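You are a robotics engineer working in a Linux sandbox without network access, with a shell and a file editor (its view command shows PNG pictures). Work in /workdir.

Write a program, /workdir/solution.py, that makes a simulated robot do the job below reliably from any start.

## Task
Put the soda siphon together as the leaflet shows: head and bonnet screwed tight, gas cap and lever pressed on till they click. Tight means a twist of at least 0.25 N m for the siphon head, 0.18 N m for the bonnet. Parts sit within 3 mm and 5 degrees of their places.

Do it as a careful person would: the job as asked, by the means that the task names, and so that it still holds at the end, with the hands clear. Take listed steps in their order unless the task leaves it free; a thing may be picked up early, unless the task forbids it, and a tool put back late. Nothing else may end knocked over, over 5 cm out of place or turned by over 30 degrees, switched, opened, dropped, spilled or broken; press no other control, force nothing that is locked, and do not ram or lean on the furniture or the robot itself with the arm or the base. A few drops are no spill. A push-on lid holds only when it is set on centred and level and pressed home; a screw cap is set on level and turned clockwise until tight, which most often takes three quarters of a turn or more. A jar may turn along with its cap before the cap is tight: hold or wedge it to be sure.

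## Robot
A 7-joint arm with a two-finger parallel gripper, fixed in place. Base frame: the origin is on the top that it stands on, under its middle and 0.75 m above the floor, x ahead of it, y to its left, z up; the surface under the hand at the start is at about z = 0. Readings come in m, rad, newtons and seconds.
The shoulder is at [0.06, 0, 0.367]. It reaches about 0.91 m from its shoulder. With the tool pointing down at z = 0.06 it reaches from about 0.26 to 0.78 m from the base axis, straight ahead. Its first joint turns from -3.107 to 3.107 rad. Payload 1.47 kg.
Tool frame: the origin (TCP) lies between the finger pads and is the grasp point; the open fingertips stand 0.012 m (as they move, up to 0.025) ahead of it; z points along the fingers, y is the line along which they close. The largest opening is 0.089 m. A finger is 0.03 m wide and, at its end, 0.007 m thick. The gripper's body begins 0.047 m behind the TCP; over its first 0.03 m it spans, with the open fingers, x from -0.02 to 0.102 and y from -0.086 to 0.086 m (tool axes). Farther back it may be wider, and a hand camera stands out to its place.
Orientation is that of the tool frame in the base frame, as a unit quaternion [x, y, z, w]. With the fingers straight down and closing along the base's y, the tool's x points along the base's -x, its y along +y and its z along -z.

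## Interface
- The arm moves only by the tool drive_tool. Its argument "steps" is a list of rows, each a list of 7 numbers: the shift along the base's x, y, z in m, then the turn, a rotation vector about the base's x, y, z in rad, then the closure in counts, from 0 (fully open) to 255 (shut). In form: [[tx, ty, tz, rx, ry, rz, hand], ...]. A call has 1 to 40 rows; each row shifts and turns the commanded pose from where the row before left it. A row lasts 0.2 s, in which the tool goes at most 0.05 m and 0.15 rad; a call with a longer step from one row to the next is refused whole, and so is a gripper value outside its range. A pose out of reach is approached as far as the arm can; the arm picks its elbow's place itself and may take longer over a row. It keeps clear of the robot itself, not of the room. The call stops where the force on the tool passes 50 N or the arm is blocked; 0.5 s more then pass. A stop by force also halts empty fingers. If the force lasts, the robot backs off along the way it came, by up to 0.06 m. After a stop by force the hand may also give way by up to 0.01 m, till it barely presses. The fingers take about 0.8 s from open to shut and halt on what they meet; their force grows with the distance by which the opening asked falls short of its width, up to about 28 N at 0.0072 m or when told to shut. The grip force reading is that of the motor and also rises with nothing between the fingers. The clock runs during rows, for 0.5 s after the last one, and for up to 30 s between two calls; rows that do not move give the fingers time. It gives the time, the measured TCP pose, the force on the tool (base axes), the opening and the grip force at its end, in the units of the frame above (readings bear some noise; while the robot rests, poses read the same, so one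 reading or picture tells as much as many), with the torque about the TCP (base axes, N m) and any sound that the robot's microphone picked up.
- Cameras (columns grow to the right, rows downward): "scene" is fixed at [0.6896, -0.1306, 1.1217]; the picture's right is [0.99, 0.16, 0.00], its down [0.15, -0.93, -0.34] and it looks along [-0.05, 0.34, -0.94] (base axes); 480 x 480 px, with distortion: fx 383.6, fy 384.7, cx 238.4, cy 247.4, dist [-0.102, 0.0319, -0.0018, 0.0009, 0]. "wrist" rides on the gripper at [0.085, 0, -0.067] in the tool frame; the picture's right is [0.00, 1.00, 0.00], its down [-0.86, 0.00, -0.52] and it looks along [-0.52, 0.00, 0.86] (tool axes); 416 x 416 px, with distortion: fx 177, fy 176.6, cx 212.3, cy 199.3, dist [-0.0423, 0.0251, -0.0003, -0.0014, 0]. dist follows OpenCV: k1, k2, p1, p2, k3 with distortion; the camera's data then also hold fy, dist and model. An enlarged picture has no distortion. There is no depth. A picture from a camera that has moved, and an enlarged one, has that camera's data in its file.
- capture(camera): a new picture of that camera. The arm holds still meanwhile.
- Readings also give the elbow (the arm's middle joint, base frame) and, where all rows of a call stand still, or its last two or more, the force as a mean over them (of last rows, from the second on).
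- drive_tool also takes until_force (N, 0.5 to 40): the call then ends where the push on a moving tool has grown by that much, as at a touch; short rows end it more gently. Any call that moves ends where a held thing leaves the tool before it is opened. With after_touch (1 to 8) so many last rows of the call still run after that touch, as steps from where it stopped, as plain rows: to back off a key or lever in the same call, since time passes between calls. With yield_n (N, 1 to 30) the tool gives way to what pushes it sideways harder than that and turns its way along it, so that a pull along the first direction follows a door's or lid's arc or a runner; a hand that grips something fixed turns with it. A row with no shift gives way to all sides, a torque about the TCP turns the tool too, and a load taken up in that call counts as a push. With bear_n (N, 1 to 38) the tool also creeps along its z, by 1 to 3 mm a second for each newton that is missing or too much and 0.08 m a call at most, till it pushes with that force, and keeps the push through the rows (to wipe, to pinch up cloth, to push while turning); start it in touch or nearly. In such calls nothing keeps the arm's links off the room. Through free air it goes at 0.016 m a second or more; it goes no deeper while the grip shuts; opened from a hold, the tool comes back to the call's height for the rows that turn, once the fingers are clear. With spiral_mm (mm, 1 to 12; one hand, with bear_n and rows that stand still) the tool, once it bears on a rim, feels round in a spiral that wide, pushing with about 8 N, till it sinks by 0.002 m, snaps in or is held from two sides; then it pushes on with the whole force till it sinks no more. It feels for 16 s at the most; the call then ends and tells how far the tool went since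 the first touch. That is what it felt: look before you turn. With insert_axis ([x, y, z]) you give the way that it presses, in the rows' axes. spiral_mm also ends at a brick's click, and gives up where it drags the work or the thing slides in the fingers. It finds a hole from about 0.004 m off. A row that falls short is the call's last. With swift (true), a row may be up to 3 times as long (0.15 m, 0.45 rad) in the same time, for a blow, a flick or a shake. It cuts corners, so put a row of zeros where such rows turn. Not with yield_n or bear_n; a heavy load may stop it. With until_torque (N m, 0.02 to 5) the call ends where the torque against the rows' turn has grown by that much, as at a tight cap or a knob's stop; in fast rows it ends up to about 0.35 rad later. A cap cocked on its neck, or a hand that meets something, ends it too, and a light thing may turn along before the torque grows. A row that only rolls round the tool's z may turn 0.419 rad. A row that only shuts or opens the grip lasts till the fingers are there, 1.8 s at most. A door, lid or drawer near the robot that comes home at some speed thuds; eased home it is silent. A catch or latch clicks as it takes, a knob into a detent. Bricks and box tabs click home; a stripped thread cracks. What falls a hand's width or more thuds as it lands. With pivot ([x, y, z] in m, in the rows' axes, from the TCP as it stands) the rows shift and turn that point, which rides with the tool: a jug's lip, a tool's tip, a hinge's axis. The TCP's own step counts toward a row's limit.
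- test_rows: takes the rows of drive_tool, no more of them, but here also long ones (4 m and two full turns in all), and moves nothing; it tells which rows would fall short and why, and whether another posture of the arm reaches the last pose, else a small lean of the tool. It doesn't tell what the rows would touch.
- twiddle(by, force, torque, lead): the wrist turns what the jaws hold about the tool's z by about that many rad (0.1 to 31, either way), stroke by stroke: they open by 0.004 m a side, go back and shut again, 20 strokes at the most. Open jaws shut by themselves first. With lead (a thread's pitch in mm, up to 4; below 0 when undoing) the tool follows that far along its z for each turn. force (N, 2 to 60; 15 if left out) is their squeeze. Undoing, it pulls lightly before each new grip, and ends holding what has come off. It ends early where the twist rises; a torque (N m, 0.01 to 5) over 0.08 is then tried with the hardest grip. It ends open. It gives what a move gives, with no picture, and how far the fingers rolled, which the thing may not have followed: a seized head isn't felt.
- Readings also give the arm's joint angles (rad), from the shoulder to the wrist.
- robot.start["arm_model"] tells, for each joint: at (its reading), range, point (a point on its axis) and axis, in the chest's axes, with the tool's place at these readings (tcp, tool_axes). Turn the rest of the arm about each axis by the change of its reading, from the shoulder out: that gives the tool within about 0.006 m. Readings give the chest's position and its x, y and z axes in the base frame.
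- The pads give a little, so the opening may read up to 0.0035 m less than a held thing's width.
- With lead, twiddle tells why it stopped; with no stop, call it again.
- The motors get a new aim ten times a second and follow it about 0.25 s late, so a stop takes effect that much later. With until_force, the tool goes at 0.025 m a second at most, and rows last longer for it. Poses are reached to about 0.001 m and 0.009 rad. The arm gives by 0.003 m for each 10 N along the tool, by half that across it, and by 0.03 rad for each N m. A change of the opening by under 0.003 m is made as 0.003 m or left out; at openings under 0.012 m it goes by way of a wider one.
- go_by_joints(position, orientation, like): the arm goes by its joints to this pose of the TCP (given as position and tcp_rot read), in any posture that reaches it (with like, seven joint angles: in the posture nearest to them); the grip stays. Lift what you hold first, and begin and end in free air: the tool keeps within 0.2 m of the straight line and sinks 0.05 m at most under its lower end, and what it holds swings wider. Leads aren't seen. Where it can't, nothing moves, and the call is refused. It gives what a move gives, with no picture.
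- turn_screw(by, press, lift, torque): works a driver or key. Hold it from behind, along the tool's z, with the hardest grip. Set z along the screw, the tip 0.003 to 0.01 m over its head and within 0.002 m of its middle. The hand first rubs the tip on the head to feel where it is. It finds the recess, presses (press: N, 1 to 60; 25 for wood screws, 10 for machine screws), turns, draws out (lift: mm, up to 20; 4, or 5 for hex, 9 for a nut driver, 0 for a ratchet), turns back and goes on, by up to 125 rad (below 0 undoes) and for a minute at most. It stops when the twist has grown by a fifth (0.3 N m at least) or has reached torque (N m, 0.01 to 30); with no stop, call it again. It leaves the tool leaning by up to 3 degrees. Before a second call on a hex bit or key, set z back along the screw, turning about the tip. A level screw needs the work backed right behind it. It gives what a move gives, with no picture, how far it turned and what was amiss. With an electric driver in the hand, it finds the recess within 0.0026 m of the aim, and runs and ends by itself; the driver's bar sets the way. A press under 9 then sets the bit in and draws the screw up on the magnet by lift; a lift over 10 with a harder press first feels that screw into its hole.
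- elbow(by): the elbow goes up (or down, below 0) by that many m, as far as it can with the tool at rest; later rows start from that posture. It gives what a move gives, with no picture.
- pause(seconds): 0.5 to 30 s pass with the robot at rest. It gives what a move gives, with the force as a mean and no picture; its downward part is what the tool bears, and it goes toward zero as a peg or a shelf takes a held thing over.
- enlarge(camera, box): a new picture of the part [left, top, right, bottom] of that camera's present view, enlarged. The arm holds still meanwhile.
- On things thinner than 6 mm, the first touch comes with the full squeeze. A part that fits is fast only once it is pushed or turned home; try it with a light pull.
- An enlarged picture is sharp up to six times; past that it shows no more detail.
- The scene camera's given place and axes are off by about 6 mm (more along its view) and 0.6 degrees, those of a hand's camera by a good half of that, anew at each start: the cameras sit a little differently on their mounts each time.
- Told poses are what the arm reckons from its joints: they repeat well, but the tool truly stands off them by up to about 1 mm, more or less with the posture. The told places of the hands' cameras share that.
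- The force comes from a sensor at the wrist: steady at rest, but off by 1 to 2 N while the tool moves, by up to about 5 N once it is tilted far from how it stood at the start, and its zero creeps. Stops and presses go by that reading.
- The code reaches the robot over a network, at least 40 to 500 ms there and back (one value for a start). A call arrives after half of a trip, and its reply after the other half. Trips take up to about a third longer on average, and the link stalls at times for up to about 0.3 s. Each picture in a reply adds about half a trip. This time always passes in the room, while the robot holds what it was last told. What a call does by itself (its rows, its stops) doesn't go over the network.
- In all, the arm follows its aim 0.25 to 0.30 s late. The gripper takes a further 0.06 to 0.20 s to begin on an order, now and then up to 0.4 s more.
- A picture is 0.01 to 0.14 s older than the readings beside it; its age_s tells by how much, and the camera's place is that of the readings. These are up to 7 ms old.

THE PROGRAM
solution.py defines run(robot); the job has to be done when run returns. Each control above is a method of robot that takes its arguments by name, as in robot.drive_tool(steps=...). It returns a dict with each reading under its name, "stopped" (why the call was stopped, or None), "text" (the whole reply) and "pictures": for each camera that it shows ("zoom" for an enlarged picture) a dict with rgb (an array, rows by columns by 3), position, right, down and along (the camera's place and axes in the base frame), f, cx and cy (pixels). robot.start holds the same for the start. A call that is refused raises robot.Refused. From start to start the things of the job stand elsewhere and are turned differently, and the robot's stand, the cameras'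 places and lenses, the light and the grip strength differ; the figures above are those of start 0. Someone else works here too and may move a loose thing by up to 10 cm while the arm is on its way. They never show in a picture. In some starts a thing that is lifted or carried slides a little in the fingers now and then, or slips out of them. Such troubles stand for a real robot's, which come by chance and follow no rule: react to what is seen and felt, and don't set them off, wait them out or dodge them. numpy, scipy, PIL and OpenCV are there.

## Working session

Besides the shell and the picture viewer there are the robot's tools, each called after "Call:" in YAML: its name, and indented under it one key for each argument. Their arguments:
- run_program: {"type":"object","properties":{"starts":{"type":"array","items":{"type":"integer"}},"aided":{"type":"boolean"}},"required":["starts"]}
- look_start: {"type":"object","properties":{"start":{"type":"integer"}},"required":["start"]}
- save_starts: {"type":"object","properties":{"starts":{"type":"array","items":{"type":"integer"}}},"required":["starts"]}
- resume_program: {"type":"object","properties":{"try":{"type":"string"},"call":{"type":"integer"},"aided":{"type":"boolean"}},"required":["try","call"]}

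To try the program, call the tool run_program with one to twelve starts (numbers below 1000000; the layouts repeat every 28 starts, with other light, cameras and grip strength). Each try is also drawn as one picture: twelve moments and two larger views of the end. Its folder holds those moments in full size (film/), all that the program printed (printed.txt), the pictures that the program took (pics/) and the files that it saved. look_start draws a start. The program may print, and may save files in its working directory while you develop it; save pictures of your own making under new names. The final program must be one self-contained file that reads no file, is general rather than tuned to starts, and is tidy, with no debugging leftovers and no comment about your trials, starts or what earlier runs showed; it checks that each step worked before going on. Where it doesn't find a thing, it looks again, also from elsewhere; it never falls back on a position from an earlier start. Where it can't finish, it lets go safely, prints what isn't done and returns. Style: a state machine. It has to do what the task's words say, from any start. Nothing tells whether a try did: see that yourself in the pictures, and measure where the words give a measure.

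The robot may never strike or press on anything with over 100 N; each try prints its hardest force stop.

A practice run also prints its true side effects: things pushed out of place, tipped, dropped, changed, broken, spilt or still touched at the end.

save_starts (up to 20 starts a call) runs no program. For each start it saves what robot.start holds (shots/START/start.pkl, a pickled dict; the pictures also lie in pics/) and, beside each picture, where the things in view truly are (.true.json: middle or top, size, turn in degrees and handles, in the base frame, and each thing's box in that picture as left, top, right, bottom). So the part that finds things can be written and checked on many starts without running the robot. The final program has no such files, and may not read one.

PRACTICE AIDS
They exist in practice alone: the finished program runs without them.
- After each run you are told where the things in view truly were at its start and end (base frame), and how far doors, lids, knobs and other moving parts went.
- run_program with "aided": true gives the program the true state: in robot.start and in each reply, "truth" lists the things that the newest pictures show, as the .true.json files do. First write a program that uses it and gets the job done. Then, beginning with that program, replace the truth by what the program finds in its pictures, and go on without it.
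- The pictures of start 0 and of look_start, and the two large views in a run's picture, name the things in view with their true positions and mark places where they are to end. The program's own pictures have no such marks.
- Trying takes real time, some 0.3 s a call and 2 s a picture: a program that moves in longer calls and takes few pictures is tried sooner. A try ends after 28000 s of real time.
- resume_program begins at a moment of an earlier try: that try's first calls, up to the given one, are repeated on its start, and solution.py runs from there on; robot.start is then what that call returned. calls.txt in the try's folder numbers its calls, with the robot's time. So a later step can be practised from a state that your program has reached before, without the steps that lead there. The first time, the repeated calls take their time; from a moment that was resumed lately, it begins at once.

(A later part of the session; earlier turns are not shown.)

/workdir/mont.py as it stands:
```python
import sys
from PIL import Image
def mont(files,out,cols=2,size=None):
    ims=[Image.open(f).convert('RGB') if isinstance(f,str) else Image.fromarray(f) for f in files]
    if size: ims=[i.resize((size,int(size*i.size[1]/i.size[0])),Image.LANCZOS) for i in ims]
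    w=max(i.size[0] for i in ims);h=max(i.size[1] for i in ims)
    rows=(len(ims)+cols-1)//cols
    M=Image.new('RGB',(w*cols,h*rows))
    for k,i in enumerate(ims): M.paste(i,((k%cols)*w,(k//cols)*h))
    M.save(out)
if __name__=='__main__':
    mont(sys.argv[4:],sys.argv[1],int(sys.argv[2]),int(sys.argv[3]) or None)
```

```bash
cd /workdir && ls -la . src && cat src/a_base.py
```

```text
.:
total 172
drwxr-xr-x  8 agent agent 4096 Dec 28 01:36 .
drwxr-xr-x 22 root  root  4096 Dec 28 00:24 ..
-rw-r--r--  1 agent agent  877 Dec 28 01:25 c1.py
-rw-r--r--  1 agent agent  999 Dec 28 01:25 c2.py
-rw-r--r--  1 agent agent  901 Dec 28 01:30 c3.py
-rw-r--r--  1 agent agent 1058 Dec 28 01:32 c4.py
-rw-r--r--  1 agent agent  720 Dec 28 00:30 e1.py
-rw-r--r--  1 agent agent 1734 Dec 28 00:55 e10.py
-rw-r--r--  1 agent agent 2602 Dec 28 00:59 e11.py
-rw-r--r--  1 agent agent  817 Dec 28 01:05 e12.py
-rw-r--r--  1 agent agent 1389 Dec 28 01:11 e13.py
-rw-r--r--  1 agent agent  822 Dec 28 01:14 e14.py
-rw-r--r--  1 agent agent 2642 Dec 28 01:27 e15.py
-rw-r--r--  1 agent agent  933 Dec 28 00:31 e2.py
-rw-r--r--  1 agent agent 1074 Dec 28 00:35 e3.py
-rw-r--r--  1 agent agent 1247 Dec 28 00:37 e4.py
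-rw-r--r--  1 agent agent  797 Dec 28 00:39 e5.py
-rw-r--r--  1 agent agent 1435 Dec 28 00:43 e6.py
-rw-r--r--  1 agent agent 1283 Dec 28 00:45 e7.py
-rw-r--r--  1 agent agent  761 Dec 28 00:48 e8.py
-rw-r--r--  1 agent agent  829 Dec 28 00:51 e9.py
-rw-r--r--  1 agent agent  930 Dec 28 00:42 g1.py
-rw-r--r--  1 agent agent 1032 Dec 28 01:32 g2.py
-rw-r--r--  1 agent agent 4270 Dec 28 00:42 geo.py
-rw-r--r--  1 agent agent  584 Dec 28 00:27 mont.py
-rw-r--r--  1 agent agent 1198 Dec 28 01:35 off.py
drwxr-xr-x  2 agent agent 4096 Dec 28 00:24 pics
-rw-r--r--  1 agent agent  543 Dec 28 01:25 pm.py
drwxr-xr-x 39 agent agent 4096 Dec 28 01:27 runs
drwxr-xr-x 22 agent agent 4096 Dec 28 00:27 shots
-rw-r--r--  1 agent agent 9984 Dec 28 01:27 solution.py
drwxr-xr-x  2 agent agent 4096 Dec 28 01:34 src
drwxr-xr-x  3 agent agent 4096 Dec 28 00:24 start0
-rw-r--r--  1 agent agent  963 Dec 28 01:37 t1.py
-rw-r--r--  1 agent agent  461 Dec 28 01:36 t2.py
drwxr-xr-x  2 agent agent 4096 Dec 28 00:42 v
-rw-r--r--  1 agent agent 7342 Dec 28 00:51 xlib.py

src:
total 32
drwxr-xr-x 2 agent agent  4096 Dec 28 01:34 .
drwxr-xr-x 8 agent agent  4096 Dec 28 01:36 ..
-rw-r--r-- 1 agent agent  7200 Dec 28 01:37 a_base.py
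-rw-r--r-- 1 agent agent 13443 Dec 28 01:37 b_sight.py
"""Puts the soda siphon together as its leaflet shows.

The hand camera finds every part by its colour and outline. A part that lies, or stands where
the hand cannot come straight down on it, is first stood on a free spot of the table. Each part
is then set in its place by touch, screwed or pressed home, and checked by sight.
Lengths are in metres, except in the shape tables, which are in millimetres.
"""
from dataclasses import dataclass
from itertools import product

import cv2
import numpy as np
from scipy.ndimage import maximum_filter
from scipy.optimize import least_squares
from scipy.spatial.transform import Rotation

MM = 0.001
X, Y, UP = np.eye(3)


class Setback(Exception):
    """A step did not work out; the state machine recovers and tries again."""


# ----------------------------------------------------------------------------- poses

def frame(rotation=np.eye(3), position=(0, 0, 0)):
    pose = np.eye(4)
    pose[:3, :3], pose[:3, 3] = rotation, position
    return pose


def shift(vector):
    return frame(position=vector)


def turn(rotation_vector):
    return frame(Rotation.from_rotvec(rotation_vector).as_matrix())


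def inverse(pose):
    return frame(pose[:3, :3].T, -pose[:3, :3].T @ pose[:3, 3])


def placed(pose, points):
    return points @ pose[:3, :3].T + pose[:3, 3]


def about(centre, motion):
    return shift(centre) @ motion @ shift(-centre)


def turn_between(start, end):
    return Rotation.from_matrix(end[:3, :3] @ start[:3, :3].T).as_rotvec()


def wrapped(angle):
    return (angle + np.pi) % (2 * np.pi) - np.pi


def heading(vector):
    return np.arctan2(vector[1], vector[0])


def level(angle):
    return np.array([np.cos(angle), np.sin(angle), 0.0])


def lean(pose):
    """Angle between the pose's z axis and the vertical."""
    return np.arccos(np.clip(pose[2, 2], -1, 1))


def flat_distance(a, b):
    return np.hypot(a[0] - b[0], a[1] - b[1])


def looking(position, direction, tilt=0.0):
    """Tool pointing down, its camera looking along the heading `direction`."""
    return shift(position) @ turn(UP * direction) @ turn(Y * (np.pi - tilt))


# ----------------------------------------------------------------------------- shapes
# A shape is a list of convex pieces; a piece is a pair of end faces with matching corners.

def rod(start, end, radius, end_radius=None, sides=32):
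    start, end = np.array(start, float), np.array(end, float)
    axis = (end - start) / np.linalg.norm(end - start)
    angles = np.arange(sides)[:, None] * 2 * np.pi / sides
    circle = np.cos(angles) * np.cross(Y, axis) + np.sin(angles) * Y
    return np.array([start + radius * circle, end + (end_radius or radius) * circle]) * MM


def drum(low, high, radius, top_radius=None, x=0, y=0, sides=32):
    return rod((x, y, low), (x, y, high), radius, top_radius, sides)


def box(xs, ys, zs):
    corners = [(xs[0], ys[0]), (xs[1], ys[0]), (xs[1], ys[1]), (xs[0], ys[1])]
    return np.array([[(x, y, z) for x, y in corners] for z in zs]) * MM


def skin(piece, spacing):
    """Points spread over the surface of a piece."""
    def spread(a, b):
        return np.linspace(a, b, int(np.linalg.norm(b - a, axis=-1).max() / spacing) + 2)

    rims = np.concatenate(spread(piece, np.roll(piece, 1, axis=1))[:-1], axis=1)
    faces = spread(rims, rims.mean(axis=1, keepdims=True))
    points = np.concatenate([spread(*rims).reshape(-1, 3), faces.reshape(-1, 3)])
    return points[np.unique(np.round(points / spacing * 1.5), axis=0, return_index=True)[1]]


@dataclass(eq=False)
class Thing:
    """Shape with its z along the axis and its origin in the middle of the underside."""
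    name: str
    colours: tuple
    pieces: list
    rings: tuple = ()       # circular edges (height, radius, +1 if seen from above else -1)
    rests: tuple = (-UP,)   # directions that can point down when it lies still
    holds: tuple = ()       # round sections that the fingers can take (low, high, radius)
    round: bool = True

    def __post_init__(self):
        self.corners = np.concatenate([piece.reshape(-1, 3) for piece in self.pieces])
        low, high = self.corners.min(axis=0), self.corners.max(axis=0)
        self.middle = (low + high) / 2
        self.size = np.linalg.norm(self.corners - self.middle, axis=1).max()
        self.surface = np.concatenate([skin(piece, 6 * MM) for piece in self.pieces])

    def resting(self, down, yaw, spot):
        """Pose in which it rests, `down` pointing down, with its middle over `spot`."""
        down = np.array(down) / np.linalg.norm(down)
        axis = np.cross(down, -UP) if abs(down[2]) < 1 else X
        pose = turn(UP * yaw) @ turn(axis / np.linalg.norm(axis) * np.arccos(-down[2]))
        middle = placed(pose, self.middle)
        return shift(spot - np.array([*middle[:2], self.foot(pose)])) @ pose

    def foot(self, pose):
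        return placed(pose, self.corners)[:, 2].min()


RISER = Thing(
    "riser tube", ("grey",),
    [drum(0, 150, 4), drum(150, 153, 13), drum(153, 163.5, 6), drum(163.5, 166, 6, 4)],
    rings=((166, 2.8, 1), (153, 13, 1)), rests=(-UP, (1, 0, -0.06)), holds=((153, 165, 6),))
SEAL = Thing(
    "neck seal", ("grey",), [drum(0, 8, 13)], rings=((8, 6.7, 1),), holds=((0, 8, 13),))
HEAD = Thing(
    "siphon head", ("red", "brass"),
    [drum(0, 29, 21.8), drum(29, 33, 21), drum(33, 36, 13.6), drum(36, 54, 10.8),
     box((15, 45), (-6.2, 6.2), (18.2, 24.8)), drum(24.8, 36.5, 4.6, x=38),
     rod((-15, 0, 26), (-47.3, 0, 28.8), 5), rod((-47.3, 0, 28.8), (-59.3, 0, 12.5), 5)],
    rings=((54, 10.8, 1),), rests=(-UP, (-0.19, 1, 0), (-0.19, -1, 0)),
    holds=((0, 29, 21.8), (36, 54, 10.8)), round=False)
SPRING = Thing(
    "valve spring", ("grey",), [drum(0, 22, 5.9)], rings=((21.5, 4.2, 1),),
    rests=(-UP, X), holds=((0, 22, 5.8),))
PIN = Thing(
    "valve pin", ("brass",),
    [drum(0, 14, 2.9), drum(14, 22, 8), drum(22, 39, 3.5), drum(39, 42, 3.5, 1.8)],
    rings=((42, 1.8, 1),), rests=(-UP, X), holds=((22, 39, 3.4), (14, 22, 8)))
BONNET = Thing(
    "bonnet", ("grey",), [drum(0, 27, 15.4)], rings=((27, 4.3, 1), (0, 11, -1)),
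    rests=(-UP, X, UP), holds=((0, 27, 15.4),))
CAP = Thing(
    "gas cap", ("blue",), [drum(0, 14, 9), drum(14, 15, 9, 8)], rings=((0, 5, -1),),
    rests=(-UP, X, UP), holds=((0, 15, 9),))
LEVER = Thing(
    "soda lever", ("blue",),
    [drum(0, 12.6, 19.4), box((-16.5, -7.7), (-8, 8), (12.6, 33)),
     box((-16.8, 12.3), (-4.9, 4.9), (27, 31)),
     placed(shift((0.0123, 0, 0.029)) @ turn(Y * -0.22), box((0, 43), (-6.4, 6.4), (-2, 2)))],
    rests=(-UP, (0.2, 1, 0.25), (0.2, -1, 0.25)), holds=((0, 12.6, 19.4),), round=False)
PARTS = (RISER, SEAL, HEAD, SPRING, PIN, BONNET, CAP, LEVER)

BORE = Thing("bore", ("black",), [drum(0, 0.01, 9.2)])
BOTTLE = Thing(
    "bottle", (), [drum(5, 26, 75), drum(26, 35, 51), drum(35, 140, 40), drum(140, 155, 32),
                   drum(155, 171, 15)])
PLATE = Thing("bottle plate", ("brown", "red", "grey"), [box((-75, 75), (-75, 75), (0, 5))],
              round=False)
BOARD = Thing(
    "peg board", ("brown",),
    [box((-30, 140), (-60, 30), (0, 14)), drum(14, 168, 14), drum(14, 24, 3.5, x=55, y=-15),
     drum(14, 31, 10, x=107, y=-15)], round=False)
```

```bash
cd /workdir && cat src/b_sight.py && cat off.py t1.py
```

```text
# ----------------------------------------------------------------------------- sight

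def ramp(value, low, high):
    return np.clip((value - low) / (high - low), 0, 1)


def tint_of(rgb):
    """Log red/green and blue/green ratios, which shadows hardly change."""
    logs = np.log(rgb + 6)
    return logs[..., [0, 2]] - logs[..., [1]]


class Eye:
    """What is learnt about the hand camera: the table's tint in it and its mounting error."""

    def __init__(self):
        self.table_tint = None
        self.mount_error = np.zeros(6)

    def learn_tint(self, views):
        tints = np.concatenate([tint_of(view.rgb[::4, ::4]).reshape(-1, 2) for view in views])
        wooden = (tints[:, 1] < -0.18) & (tints[:, 0] < -tints[:, 1])
        self.table_tint = np.median(tints[wooden] if wooden.any() else tints, axis=0)


class View:
    """One undistorted picture of the hand camera."""

    def __init__(self, picture, eye):
        self.rgb = cv2.GaussianBlur(picture["rgb"].astype(np.float32), (0, 0), 0.8)
        axes = np.array([picture["right"], picture["down"], picture["along"]]).T
        self.told = frame(Rotation.from_matrix(axes).as_matrix(), picture["position"])
        self.focal, self.centre = picture["f"], np.array([picture["cx"], picture["cy"]])
        self.width, self.eye, self.classes = self.rgb.shape[1], eye, None

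    @property
    def pose(self):
        return self.told @ shift(self.eye.mount_error[:3]) @ turn(self.eye.mount_error[3:])

    def pixels(self, local):
        return local[..., :2] / np.maximum(local[..., 2:], MM) * self.focal + self.centre

    def project(self, points):
        return self.pixels(placed(inverse(self.pose), points))

    def shows(self, pixels, border=0):
        return ((pixels >= border) & (pixels <= self.width - 1 - border)).all(axis=-1)

    def colour(self, names):
        """How well each pixel matches any of the named colours, from 0 to 1."""
        if self.classes is None:
            tint = tint_of(self.rgb) - self.eye.table_tint
            warm, rosy = tint @ (0.49, -0.87), tint @ (0.87, 0.49)
            red, blue = ramp(rosy, 0.26, 0.40), ramp(warm, -0.45, -0.60)
            brown = ramp(rosy, 0.03, 0.08) * (1 - red)
            brass = ramp(rosy, -0.04, -0.12) * ramp(warm, 0.08, 0.25)
            grey = ramp(warm, -0.05, -0.17) * (1 - blue) * ramp(rosy, 0.10, 0.05)
            table = ramp(np.abs(rosy), 0.08, 0.05) * ramp(warm, -0.12, -0.06)
            shade = self.rgb.mean(axis=2)
            self.classes = dict(red=red, blue=blue, brown=brown, brass=brass, grey=grey,
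                                table=table, black=ramp(shade / np.median(shade), 0.55, 0.35))
        return np.minimum(sum(self.classes[name] for name in names), 1).astype(np.float32)


def sample(image, pixels):
    pixels = pixels.astype(np.float32)
    return cv2.remap(image, pixels[..., 0], pixels[..., 1], cv2.INTER_LINEAR,
                     borderMode=cv2.BORDER_REPLICATE)


def mosaic(views, colours, points):
    """A colour's strength at a grid of points in each view; NaN where a view misses them."""
    layers = []
    for view in views:
        pixels = view.project(points)
        layers.append(np.where(view.shows(pixels), sample(view.colour(colours), pixels), np.nan))
    return np.array(layers)


def mean_seen(layers):
    return np.nansum(layers, axis=0) / np.maximum(np.isfinite(layers).sum(axis=0), 1)


def ground_grid(centre, reach, step, height):
    offsets = np.arange(-reach, reach + step / 2, step)
    xs, ys = np.meshgrid(centre[0] + offsets, centre[1] + offsets, indexing="ij")
    return np.dstack([xs, ys, np.full_like(xs, height)])


def ring_mean(image, inner, outer):
    """Mean over a ring round every cell; the radii are in cells."""
    offsets = np.arange(-int(outer) - 1, int(outer) + 2)
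    radii = np.hypot(*np.meshgrid(offsets, offsets))
    kernel = ((radii >= inner) & (radii <= outer)).astype(float)
    return cv2.filter2D(image, -1, kernel / kernel.sum())


def peaks(score, points, least, apart):
    """Points at the score's local maxima, the best first."""
    cells = np.argwhere((score == maximum_filter(score, apart)) & (score > least))
    return [points[i, j] for i, j in sorted(cells, key=lambda cell: -score[tuple(cell)])]


def filled(polygons, size):
    mask = np.zeros((size, size), np.uint8)
    for polygon in polygons:
        corners = cv2.convexHull(np.round(polygon.reshape(-1, 2) * 16).astype(np.int32))
        cv2.fillConvexPoly(mask, corners, 1, shift=4)
    return mask


def outline(thing, pose, view):
    """Visible edge points of a thing, in its own frame, with their normals in the picture."""
    to_camera = inverse(view.pose) @ pose
    polygons = [view.pixels(placed(to_camera, piece.reshape(-1, 3))) for piece in thing.pieces]
    loops = []
    for piece, polygon in zip(thing.pieces, polygons):
        hull = cv2.convexHull(polygon.astype(np.float32), returnPoints=False).ravel()
        loops.append((piece.reshape(-1, 3)[hull], polygons))
    for height, radius, side in thing.rings:
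        if side * (inverse(to_camera)[2, 3] - height * MM) > 0:
            nearer = [polygon for piece, polygon in zip(thing.pieces, polygons)
                      if (side * (piece[..., 2] - height * MM)).min() > -MM / 10]
            loops.append((drum(height, height + 1, radius)[0], nearer))
    points, normals = [], []
    for loop, covering in loops:
        loop = np.vstack([loop, loop[:1]])
        pixels = view.pixels(placed(to_camera, loop))
        sides = np.diff(pixels, axis=0)
        lengths = np.linalg.norm(sides, axis=1) + 1e-9
        ends = np.cumsum(lengths)
        marks = np.arange(0.5, ends[-1], np.clip(ends[-1] / 40, 2, 6))
        side = np.searchsorted(ends, marks)
        back = ((ends[side] - marks) / lengths[side])[:, None]
        normal = sides[side, ::-1] * (1, -1) / lengths[side, None]
        beside = pixels[side + 1] - sides[side] * back + 2.5 * normal
        keep = view.shows(beside, 4)
        columns, rows = np.round(beside[keep]).astype(int).T
        keep[keep] = filled(covering, view.width)[rows, columns] == 0
        points.append((loop[side + 1] * (1 - back) + loop[side] * back)[keep])
        normals.append(normal[keep])
    return np.concatenate(points), np.concatenate(normals)


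def nearest_edges(view, pixels, normals, reach):
    """Offset along each normal to the clearest edge within reach, and that edge's contrast."""
    steps = np.arange(-np.ceil(reach) - 1.5, np.ceil(reach) + 1.6, 0.5)
    profile = sample(view.rgb, pixels[:, None] + normals[:, None] * steps[:, None])
    ahead, behind = profile[:, 4:], profile[:, :-4]
    shade = ahead.sum(axis=2, keepdims=True) + behind.sum(axis=2, keepdims=True) + 150
    change = (ahead - behind) * 6 / shade
    tone = (ahead + behind + 50) * 3 / shade
    brightening = change.mean(axis=2, keepdims=True)
    contrast = np.sqrt(((change - tone * brightening) ** 2).sum(axis=2)
                       + 0.2 * brightening[..., 0] ** 2)
    steps = steps[2:-2]
    best = (contrast * np.exp(-0.5 * (steps / reach) ** 2))[:, 1:-1].argmax(axis=1) + 1
    before, peak, after = (contrast[np.arange(len(best)), best + i] for i in (-1, 0, 1))
    nudge = (after - before) / np.maximum(2 * (2 * peak - before - after), 1e-6)
    return steps[best] + 0.5 * np.clip(nudge, -1, 1), peak


def fit(thing, guess, views, doubt, reach=2 * MM, axes=np.eye(3), above=-1.0):
    """Moves the thing's outline onto the edges in the views.

    `doubt` is the guess's uncertainty in three shifts and three turns along `axes`; edges
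    lower than `above` are taken as hidden. Returns the pose and the share of the outline
    that lies on edges.
    """
    centre, prior = placed(guess, thing.middle), 1 / np.square(doubt)
    change, pose, support = np.zeros(6), guess, 0.0
    for search in reach * np.array([1, 1, 0.7, 0.5, 0.3, 0.1, 0.1]):
        rows, misses, weights, matched = [], [], [], []
        for view in views:
            points, normals = outline(thing, pose, view)
            points = placed(pose, points)
            points, normals = points[points[:, 2] > above], normals[points[:, 2] > above]
            if len(points) < 8:
                continue
            local = placed(inverse(view.pose), points)
            pixel_size = local[:, 2].mean() / view.focal
            noise = np.hypot(0.3 * MM, 0.6 * pixel_size)
            offsets, contrast = nearest_edges(view, view.pixels(local), normals,
                                              max(search, 2.5 * noise) / pixel_size)
            miss = offsets * pixel_size
            pull = np.c_[normals, -(normals * local[:, :2]).sum(axis=1) / local[:, 2]]
            pull = pull @ view.pose[:3, :3].T
            rows.append(np.c_[pull @ axes, np.cross(points - centre, pull) @ axes])
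            misses.append(miss)
            trust = ramp(contrast, 0.015, 0.06) / (1 + (miss / max(search / 2, noise)) ** 2)
            weights.append(trust * 25 / len(points) / noise ** 2)
            matched.append(np.mean((np.abs(miss) < 1.5 * noise) * ramp(contrast, 0.015, 0.04)))
        if not rows:
            return guess, 0.0
        rows, misses, weights = map(np.concatenate, (rows, misses, weights))
        change += np.linalg.solve(rows.T @ (rows * weights[:, None]) + np.diag(prior),
                                  rows.T @ (weights * misses) - prior * change)
        pose = shift(axes @ change[:3]) @ about(centre, turn(axes @ change[3:])) @ guess
        support = np.mean(matched)
    return pose, support


def guesses(thing, views, spot, radius):
    """Resting poses near `spot`, with how well the thing's colour fills their silhouettes."""
    cell = min(thing.size / 12, 3 * MM)
    shifts = ground_grid((0, 0), radius, cell, 0)
    poses = [thing.resting(down, yaw, spot) for down in thing.rests
             for yaw in ([0] if thing.round and abs(down[2]) == 1
                         else np.arange(24) * np.pi / 12)]
    half = int(1.5 * (thing.size + radius) / cell) + 6
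    scores = np.zeros((len(poses), *shifts.shape[:2]))
    for view in views:
        scale = placed(inverse(view.pose), spot)[2] / view.focal / cell
        origin = view.project(spot) * scale - half
        colour = cv2.GaussianBlur(view.colour(thing.colours), (0, 0), 0.5 / scale)
        window = cv2.warpAffine(colour, np.c_[np.eye(2) * scale, -origin], (2 * half, 2 * half))
        moves = (view.project(spot + shifts) - view.project(spot)) * scale
        camera = inverse(view.pose)
        for score, pose in zip(scores, poses):
            polygons = [view.pixels(placed(camera @ pose, piece)).reshape(-1, 2) * scale - origin
                        for piece in thing.pieces]
            corner = np.floor(np.concatenate(polygons).min(axis=0)) - 4
            size = int((np.concatenate(polygons) - corner).max()) + 5
            inside = filled([polygon - corner for polygon in polygons], size)
            band = cv2.dilate(inside, np.ones((7, 7), np.uint8)) - inside
            match = cv2.filter2D(window, -1, inside / inside.sum() - 0.8 * band / band.sum(),
                                 anchor=(0, 0), borderType=cv2.BORDER_CONSTANT)
            score += sample(match, corner + moves) / len(views)
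    found = [(score.max(), shift(shifts.reshape(-1, 3)[score.argmax()]) @ pose)
             for score, pose in zip(scores, poses)]
    return sorted(found, key=lambda guess: -guess[0])


def recognise(thing, views, spot, radius):
    """The thing's pose near `spot`, on a surface of that height, and a score from 0 to 1."""
    views = [view for view in views if view.shows(view.project(spot), 12)]
    best, tried = (None, 0.0), []
    for likeness, guess in guesses(thing, views, spot, radius) if views else ():
        if likeness < 0.15 or len(tried) == 4:
            break
        if any(np.linalg.norm(turn_between(guess, other)) < 0.6 for other in tried):
            continue
        tried.append(guess)
        tilt = 0.01 if lean(guess) < 0.01 else 0.06
        pose, support = fit(thing, guess, views, (5 * MM, 5 * MM, 2 * MM, tilt, tilt, 0.2),
                            reach=max(2 * MM, min(thing.size / 8, 6 * MM)))
        if np.sqrt(likeness) * support > best[1]:
            best = pose, np.sqrt(likeness) * support
    return best


def calibrate(eye, views, spot):
    """Finds the bottle's bore in each view and, from how they agree, the camera's mounting.

    Returns the middle of the bore, or None if the views do not agree on one.
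    """
    sightings = []
    for view in views:
        likeness, guess = guesses(BORE, [view], spot, 0.02)[0]
        if likeness > 0.4:
            pose, _ = fit(BORE, guess, [view], (3 * MM, 3 * MM, 1e-5, 1e-5, 1e-5, 1e-5), MM)
            sightings.append((view, view.project(pose[:3, 3])))
    if len(sightings) < 0.7 * len(views):
        return None

    def misses(unknowns):
        eye.mount_error = unknowns[:6] * np.repeat([2.5 * MM, 0.005], 3)
        bore = spot + unknowns[6:] * (0.02, 0.02, 0.5 * MM)
        off = [(view.project(bore) - pixel) * np.linalg.norm(view.told[:3, 3] - bore) / view.focal
               for view, pixel in sightings]
        return np.r_[np.ravel(off) / (0.2 * MM), unknowns]

    solution = least_squares(misses, np.zeros(9), loss="soft_l1", f_scale=2).x
    agreed = np.median(np.abs(misses(solution)[:-9])) < 3
    return spot + solution[6:] * (0.02, 0.02, 0) if agreed else None
import pickle,glob,numpy as np,cv2,time,sys
for f in sorted(glob.glob('src/[a-y]_*.py')): exec(compile(open(f).read(),f,'exec'))
from mont import mont
np.set_printoptions(precision=1,suppress=True,linewidth=170)
def data(s):
    f=glob.glob(f'runs/018_start{s}/pics.pkl') or glob.glob(f'runs/017_start{s}/pics.pkl')
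    return pickle.load(open(f[0],'rb'))
def truepose(part,t):
    c=np.array(t['centre']); yaw=np.radians(t['yaw']+90)
    if part is HEAD and t['tilt']>45:
        ax=level(np.radians(t['yaw']-90)); Xd=-np.cross(UP,ax)*np.cos(.19)+UP*np.sin(.19)
        R=np.array([Xd,np.cross(ax,Xd),ax]).T; return frame(R,c-R@[-.01,0,.027]+[0,0,0])
    R=turn(UP*yaw)
    if t['tilt']>45: R=R@turn(Y*np.radians(-t['tilt']))
    off={'siphon head':[-.01,0,.027],'soda lever':[.018,0,.0205]}.get(part.name,[0,0,part.middle[2]])
    return frame(R[:3,:3],c-R[:3,:3]@off)
def draw(view,items,crop=None):
    im=np.clip(view.rgb,0,255).astype(np.uint8).copy()
    for thing,pose in items:
        if pose is None: continue
        p,n=outline(thing,pose,view)
        for u in view.project(placed(pose,p)): cv2.circle(im,tuple(np.round(u*16).astype(int)),10,(0,255,0),-1,cv2.LINE_AA,4)
    return im
from off import *
for s in range(20):
    P=data(s); eye=Eye(); T=P[-1]['truth']
    V=lambda tag:[View(p,eye) for p in P if p['tag']==tag]
    eye.learn_tint(V('over'))
    B=np.array([*T['siphon bottle']['centre'][:2],0]); N=V('neck'); t0=time.time()
    bore=calibrate(eye,N,B+[.004,-.003,.170])
    o=f"{s} neck {(bore-B)[:2]*1000} mount {eye.mount_error*1000} |"
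    for part in PARTS[1:]:
        if part.name not in T: continue
        tp=truepose(part,T[part.name]); c=placed(tp,part.middle); spot=np.array([c[0]+.003,c[1]-.003,round(part.foot(tp),3) if part is not HEAD else 0])
        pose,sc=recognise(part,V(part.name),spot,.012)
        if pose is None: o+=f" {part.name[-4:]} NONE"; continue
        d=(placed(pose,part.middle)-c)*1000
        o+=f" {part.name[-4:]} {sc:.2f} {np.hypot(*d[:2]):.1f}/{d[2]:.1f}"+(f" A{np.degrees(np.arccos(min(1,pose[:3,2]@tp[:3,2]))):.0f}" if pose[:3,2]@tp[:3,2]<.998 else '')
    print(o,f'{time.time()-t0:.1f}s')
```

```bash
cd /workdir && cat xlib.py && cat pm.py mont.py && ls runs shots start0 2>/dev/null | head -80
```

```text
import numpy as np, pickle, time
from scipy.spatial.transform import Rotation as Rot
np.set_printoptions(precision=4,suppress=True,linewidth=150)
UP=np.array([0,0,1.])
def unit(v): v=np.asarray(v,float); return v/np.linalg.norm(v)
def rz(a): return Rot.from_rotvec([0,0,a]).as_matrix()
def ry(a): return Rot.from_rotvec([0,a,0]).as_matrix()
def toolR(yaw,tilt=0):
    # yaw: heading the camera looks to (tool -x); tilt>0: fingers point along heading
    return rz(yaw)@ry(-tilt)@np.diag([-1.,1,-1])
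class X:
    def __init__(s,robot,start=None,hand=0):
        s.r=robot; s.s0=robot.start if start is None else pickle.load(open(f'/workdir/shots/{start}/start.pkl','rb')); s.st=robot.start; s.hand=hand; s.pics=[]; s.truth={}
        s.note(robot.start)
    def note(s,r):
        if 'position' in r: s.st=r
        for t in r.get('truth',[]) or []: s.truth[t['name']]=t
        return r
    @property
    def p(s): return np.array(s.st['position'])
    @property
    def R(s): return Rot.from_quat(s.st['tcp_rot']).as_matrix()
    def rows(s,p,R=None,hand=None,step=0.045,turn=0.14,rv=None):
        if hand is not None: s.hand=hand
        d=np.array(p)-s.p
        if rv is None: rv=np.zeros(3) if R is None else Rot.from_matrix(R@s.R.T).as_rotvec()
        n=max(1,int(np.ceil(max(np.linalg.norm(d)/step,np.linalg.norm(rv)/turn))))
        return [[*map(float,d/n),*map(float,np.array(rv)/n),s.hand]]*n
    def drive(s,rows,**k):
        for i in range(0,len(rows),40):
            r=s.note(s.r.drive_tool(steps=rows[i:i+40],**k))
            if r['stopped']: break
        return r
    def go(s,p,R=None,hand=None,step=0.045,turn=0.14,rv=None,**k):
        r=s.drive(s.rows(p,R,hand,step,turn,rv),**k)
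        return r
    def grip(s,hand):
        s.hand=hand; return s.drive([[0,0,0,0,0,0,hand]])
    def keep(s,c,tag):
        s.pics.append(dict(c,tag=tag,p=s.p,R=s.R,opening=s.st['opening'],q=s.st['joint angles'],truth=dict(s.truth)))
    def cap(s,cam='wrist',tag=''):
        r=s.note(s.r.capture(camera=cam)); c=r['pictures'][cam]; s.keep(c,tag); return c
    def wcam(s):
        c=s.s0['pictures']['wrist']; R0=Rot.from_quat(s.s0['tcp_rot']).as_matrix(); p0=np.array(s.s0['position'])
        A=s.R@R0.T
        return dict(c,position=s.p+A@(c['position']-p0),right=A@c['right'],down=A@c['down'],along=A@c['along'])
    def zoom(s,P,rad,cam='wrist',tag=''):
        import cv2
        c=s.wcam() if cam=='wrist' else s.s0['pictures']['scene']
        v=np.array([c['right'],c['down'],c['along']])@(np.array(P)-c['position'])
        K=np.array([[c['f'],0,c['cx']],[0,c['fy'],c['cy']],[0,0,1]])
        u=cv2.projectPoints(v[None],np.zeros(3),np.zeros(3),K,np.array(c['dist']))[0].ravel()
        W=c['rgb'].shape[0]; h=min(max(c['f']*rad/v[2],W/12),W/2)
        u=np.clip(u,h,W-h)
        r=s.note(s.r.enlarge(camera=cam,box=[int(u[0]-h),int(u[1]-h),int(u[0]+h),int(u[1]+h)]))
        z=r['pictures']['zoom']; s.keep(z,tag); return z
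    def save(s,n='pics.pkl'): pickle.dump(s.pics,open(n,'wb'))
    def show(s,t=''):
        e=[l for l in snd(s.st) if not l.startswith('stopped in row')]
        e=[l for l in e if not l.startswith('mean force')]
        if e: print('   >>',e)
        r=s.st; print(t,'t',r['time'],'p',r['position'],'F',r['contact_force'],'T',r['ft_torque'],'open',r['opening'],r['grip_force'],'q7',r['joint angles'][6],'|',(r['stopped'] or '')[:70])
R0=np.diag([1.,-1,-1])
def wrap(a): return (a+np.pi)%(2*np.pi)-np.pi
def split(p,R):
    az=np.arctan2(p[1],p[0]); L=rz(-az)@R; z=L[:,2]
    ax=np.cross(-UP,z); n=np.linalg.norm(ax); sw=ax/n*np.arctan2(n,-z[2]) if n>1e-9 else np.zeros(3)
    T=R0.T@Rot.from_rotvec(-sw).as_matrix()@L
    return np.array([az,np.hypot(p[0],p[1]),p[2],sw[0],sw[1],np.arctan2(T[1,0],T[0,0])])
def join(c):
    return np.array([c[1]*np.cos(c[0]),c[1]*np.sin(c[0]),c[2]]), rz(c[0])@Rot.from_rotvec([c[3],c[4],0]).as_matrix()@R0@rz(c[5])
def travel(x,p,R,hand=None):
    if hand is not None: x.hand=hand
    a=split(x.p,x.R); b=split(p,R)
    for n in range(1,200):
        P=[join(a+(b-a)*i/n) for i in range(n+1)]
        rows=[[*map(float,q[0]-o[0]),*map(float,Rot.from_matrix(q[1]@o[1].T).as_rotvec()),x.hand] for o,q in zip(P,P[1:])]
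        A=np.array(rows)
        if np.linalg.norm(A[:,:3],axis=1).max()<0.048 and np.linalg.norm(A[:,3:6],axis=1).max()<0.145: break
    return x.drive(rows)
def twistR(p,tw,out=0,side=0):
    return join(np.array([np.arctan2(p[1],p[0]),1,0,side,-out,tw]))[1]
class Arm:
    def __init__(s,st):
        m=st['arm_model']; s.q0=np.array(m['at']); s.lim=np.array(m['range']); o=np.array(st['chest position'])
        s.pt=np.array(m['point'])+o; s.ax=np.array(m['axis']); s.ax/=np.linalg.norm(s.ax,axis=1)[:,None]
        s.tcp=np.array(m['tcp'])+o; s.Rt=Rot.from_matrix(np.array(m['tool_axes']).T).as_matrix()
    def fk(s,q):
        Rs=Rot.from_rotvec(s.ax*(np.array(q)-s.q0)[:,None]).as_matrix()
        R=np.eye(3); t=np.zeros(3); P=[];A=[]
        for i in range(7):
            P.append(R@s.pt[i]+t); A.append(R@s.ax[i])
            t=R@(s.pt[i]-Rs[i]@s.pt[i])+t; R=R@Rs[i]
        return R@s.tcp+t,R@s.Rt,np.array(P),np.array(A)
    def ik(s,p,R,q=None):
        if q is None:
            c=split(p,R); q=np.array([c[0],0.2,0,1.6,0,1.0,c[5]])
        q=np.array(q,float); w=np.array([1,1,.15,1,1,1,1.])
        for it in range(60):
            pp,RR,P,A=s.fk(q)
            e=np.r_[p-pp,Rot.from_matrix(R@RR.T).as_rotvec()*.3]
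            if np.linalg.norm(e)<1e-4: return q
            J=np.r_[np.cross(A,pp-P).T,A.T*.3]*w
            d=w*(J.T@np.linalg.solve(J@J.T+1e-4*np.eye(6),e))
            q=np.clip(q+d*min(1,.4/np.abs(d).max()),s.lim[:,0]+.02,s.lim[:,1]-.02)
        return None
def jgo(x,p,R):
    if not hasattr(x,'arm'): x.arm=Arm(x.s0)
    q=x.arm.ik(np.array(p),R); assert q is not None,('no ik',p)
    r=x.note(x.r.go_by_joints(position=list(map(float,p)),orientation=list(map(float,Rot.from_matrix(R).as_quat())),like=list(map(float,q))))
    x.q=q
    return r
def err(x,p,R): return np.r_[(x.p-p)*1000,Rot.from_matrix(x.R@R.T).as_rotvec()*1000].round(1)
def cnt(w): return float(np.clip(255*(1-w/0.0888),0,255))
def fine(x,p,R,tol=.00035,n=6):
    p=np.array(p)
    for i in range(n):
        e=p-x.p
        if np.linalg.norm(e[:2])<tol and abs(e[2])<.0008: break
        x.drive([[*map(float,e*.7),0,0,0,x.hand]])
def both(x,P,rad,tag):
    x.zoom(P,rad,tag=tag); x.zoom(P,rad,cam='scene',tag=tag+' S')
def snd(r): return [l for l in r['text'].split('\n') if not l.split(':')[0] in ('time','position','tcp_rot','contact_force','ft_torque','opening','grip_force','joint angles','elbow',"joints allow a turn about the tool's z of",'chest position','chest axes')]
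def touch(x,d,f=3,**k):
    r=x.go(x.p+[0,0,-d],step=.002,until_force=f,**k); x.show('touch'); return r
def tr(x,*names):
    for n in names:
        t=x.truth[n]; print('  T',n,t['centre'],t['yaw'],t['tilt'],t['foot_top_z'],{k:v for k,v in t.items() if k not in('name','centre','yaw','tilt','size','foot_top_z')})
def headpose(t):
    a=np.radians(t['yaw']-90); ax=np.array([np.cos(a),np.sin(a),0]); Xd=-np.cross(UP,ax)*np.cos(.19)+UP*np.sin(.19)
    R=np.array([Xd,np.cross(ax,Xd),ax]).T
    return R,np.array(t['centre'])-R@[-.01,0,.027]
def frame(z,xh):
    z=unit(z); xx=unit(np.array(xh)-z*np.dot(xh,z)); return np.array([xx,np.cross(z,xx),z]).T
import sys,pickle,glob
from mont import mont
# pm.py run[_startN] a b cols size [tagfilter]
r=sys.argv[1]
D=glob.glob('runs/%03d_%s'%(int(r.split('_')[0]),'start'+r.split('_')[1] if '_' in r else '*'))[0]
P=pickle.load(open(D+'/pics.pkl','rb'))
a,b=int(sys.argv[2]),int(sys.argv[3])
S=list(enumerate(P))[a:b]
if len(sys.argv)>6: S=[(i,p) for i,p in S if any(t in p['tag'] for t in sys.argv[6].split(','))]
print([(i,p['tag']) for i,p in S])
mont([p['rgb'] for i,p in S],'v/a.png',int(sys.argv[4]),int(sys.argv[5]) if len(sys.argv)>5 else 400)
import sys
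from PIL import Image
def mont(files,out,cols=2,size=None):
    ims=[Image.open(f).convert('RGB') if isinstance(f,str) else Image.fromarray(f) for f in files]
    if size: ims=[i.resize((size,int(size*i.size[1]/i.size[0])),Image.LANCZOS) for i in ims]
    w=max(i.size[0] for i in ims);h=max(i.size[1] for i in ims)
    rows=(len(ims)+cols-1)//cols
    M=Image.new('RGB',(w*cols,h*rows))
    for k,i in enumerate(ims): M.paste(i,((k%cols)*w,(k//cols)*h))
    M.save(out)
if __name__=='__main__':
    mont(sys.argv[4:],sys.argv[1],int(sys.argv[2]),int(sys.argv[3]) or None)
runs:
002_start0
003_start0
004_start11
005_start11
006_start3
007_start3
008_start3
009_start3
010_start3
011_start3
012_start3
013_start3
014_start3
015_start3
016_start3
017_start0
017_start1
017_start10
017_start2
017_start4
017_start5
017_start6
017_start7
017_start8
017_start9
018_start0
018_start11
018_start12
018_start13
018_start14
018_start15
018_start16
018_start17
018_start18
018_start19
018_start3
018_start6

shots:
0
1
10
11
12
13
14
15
16
17
18
19
2
3
4
5
6
7
8
9

start0:
pics
```

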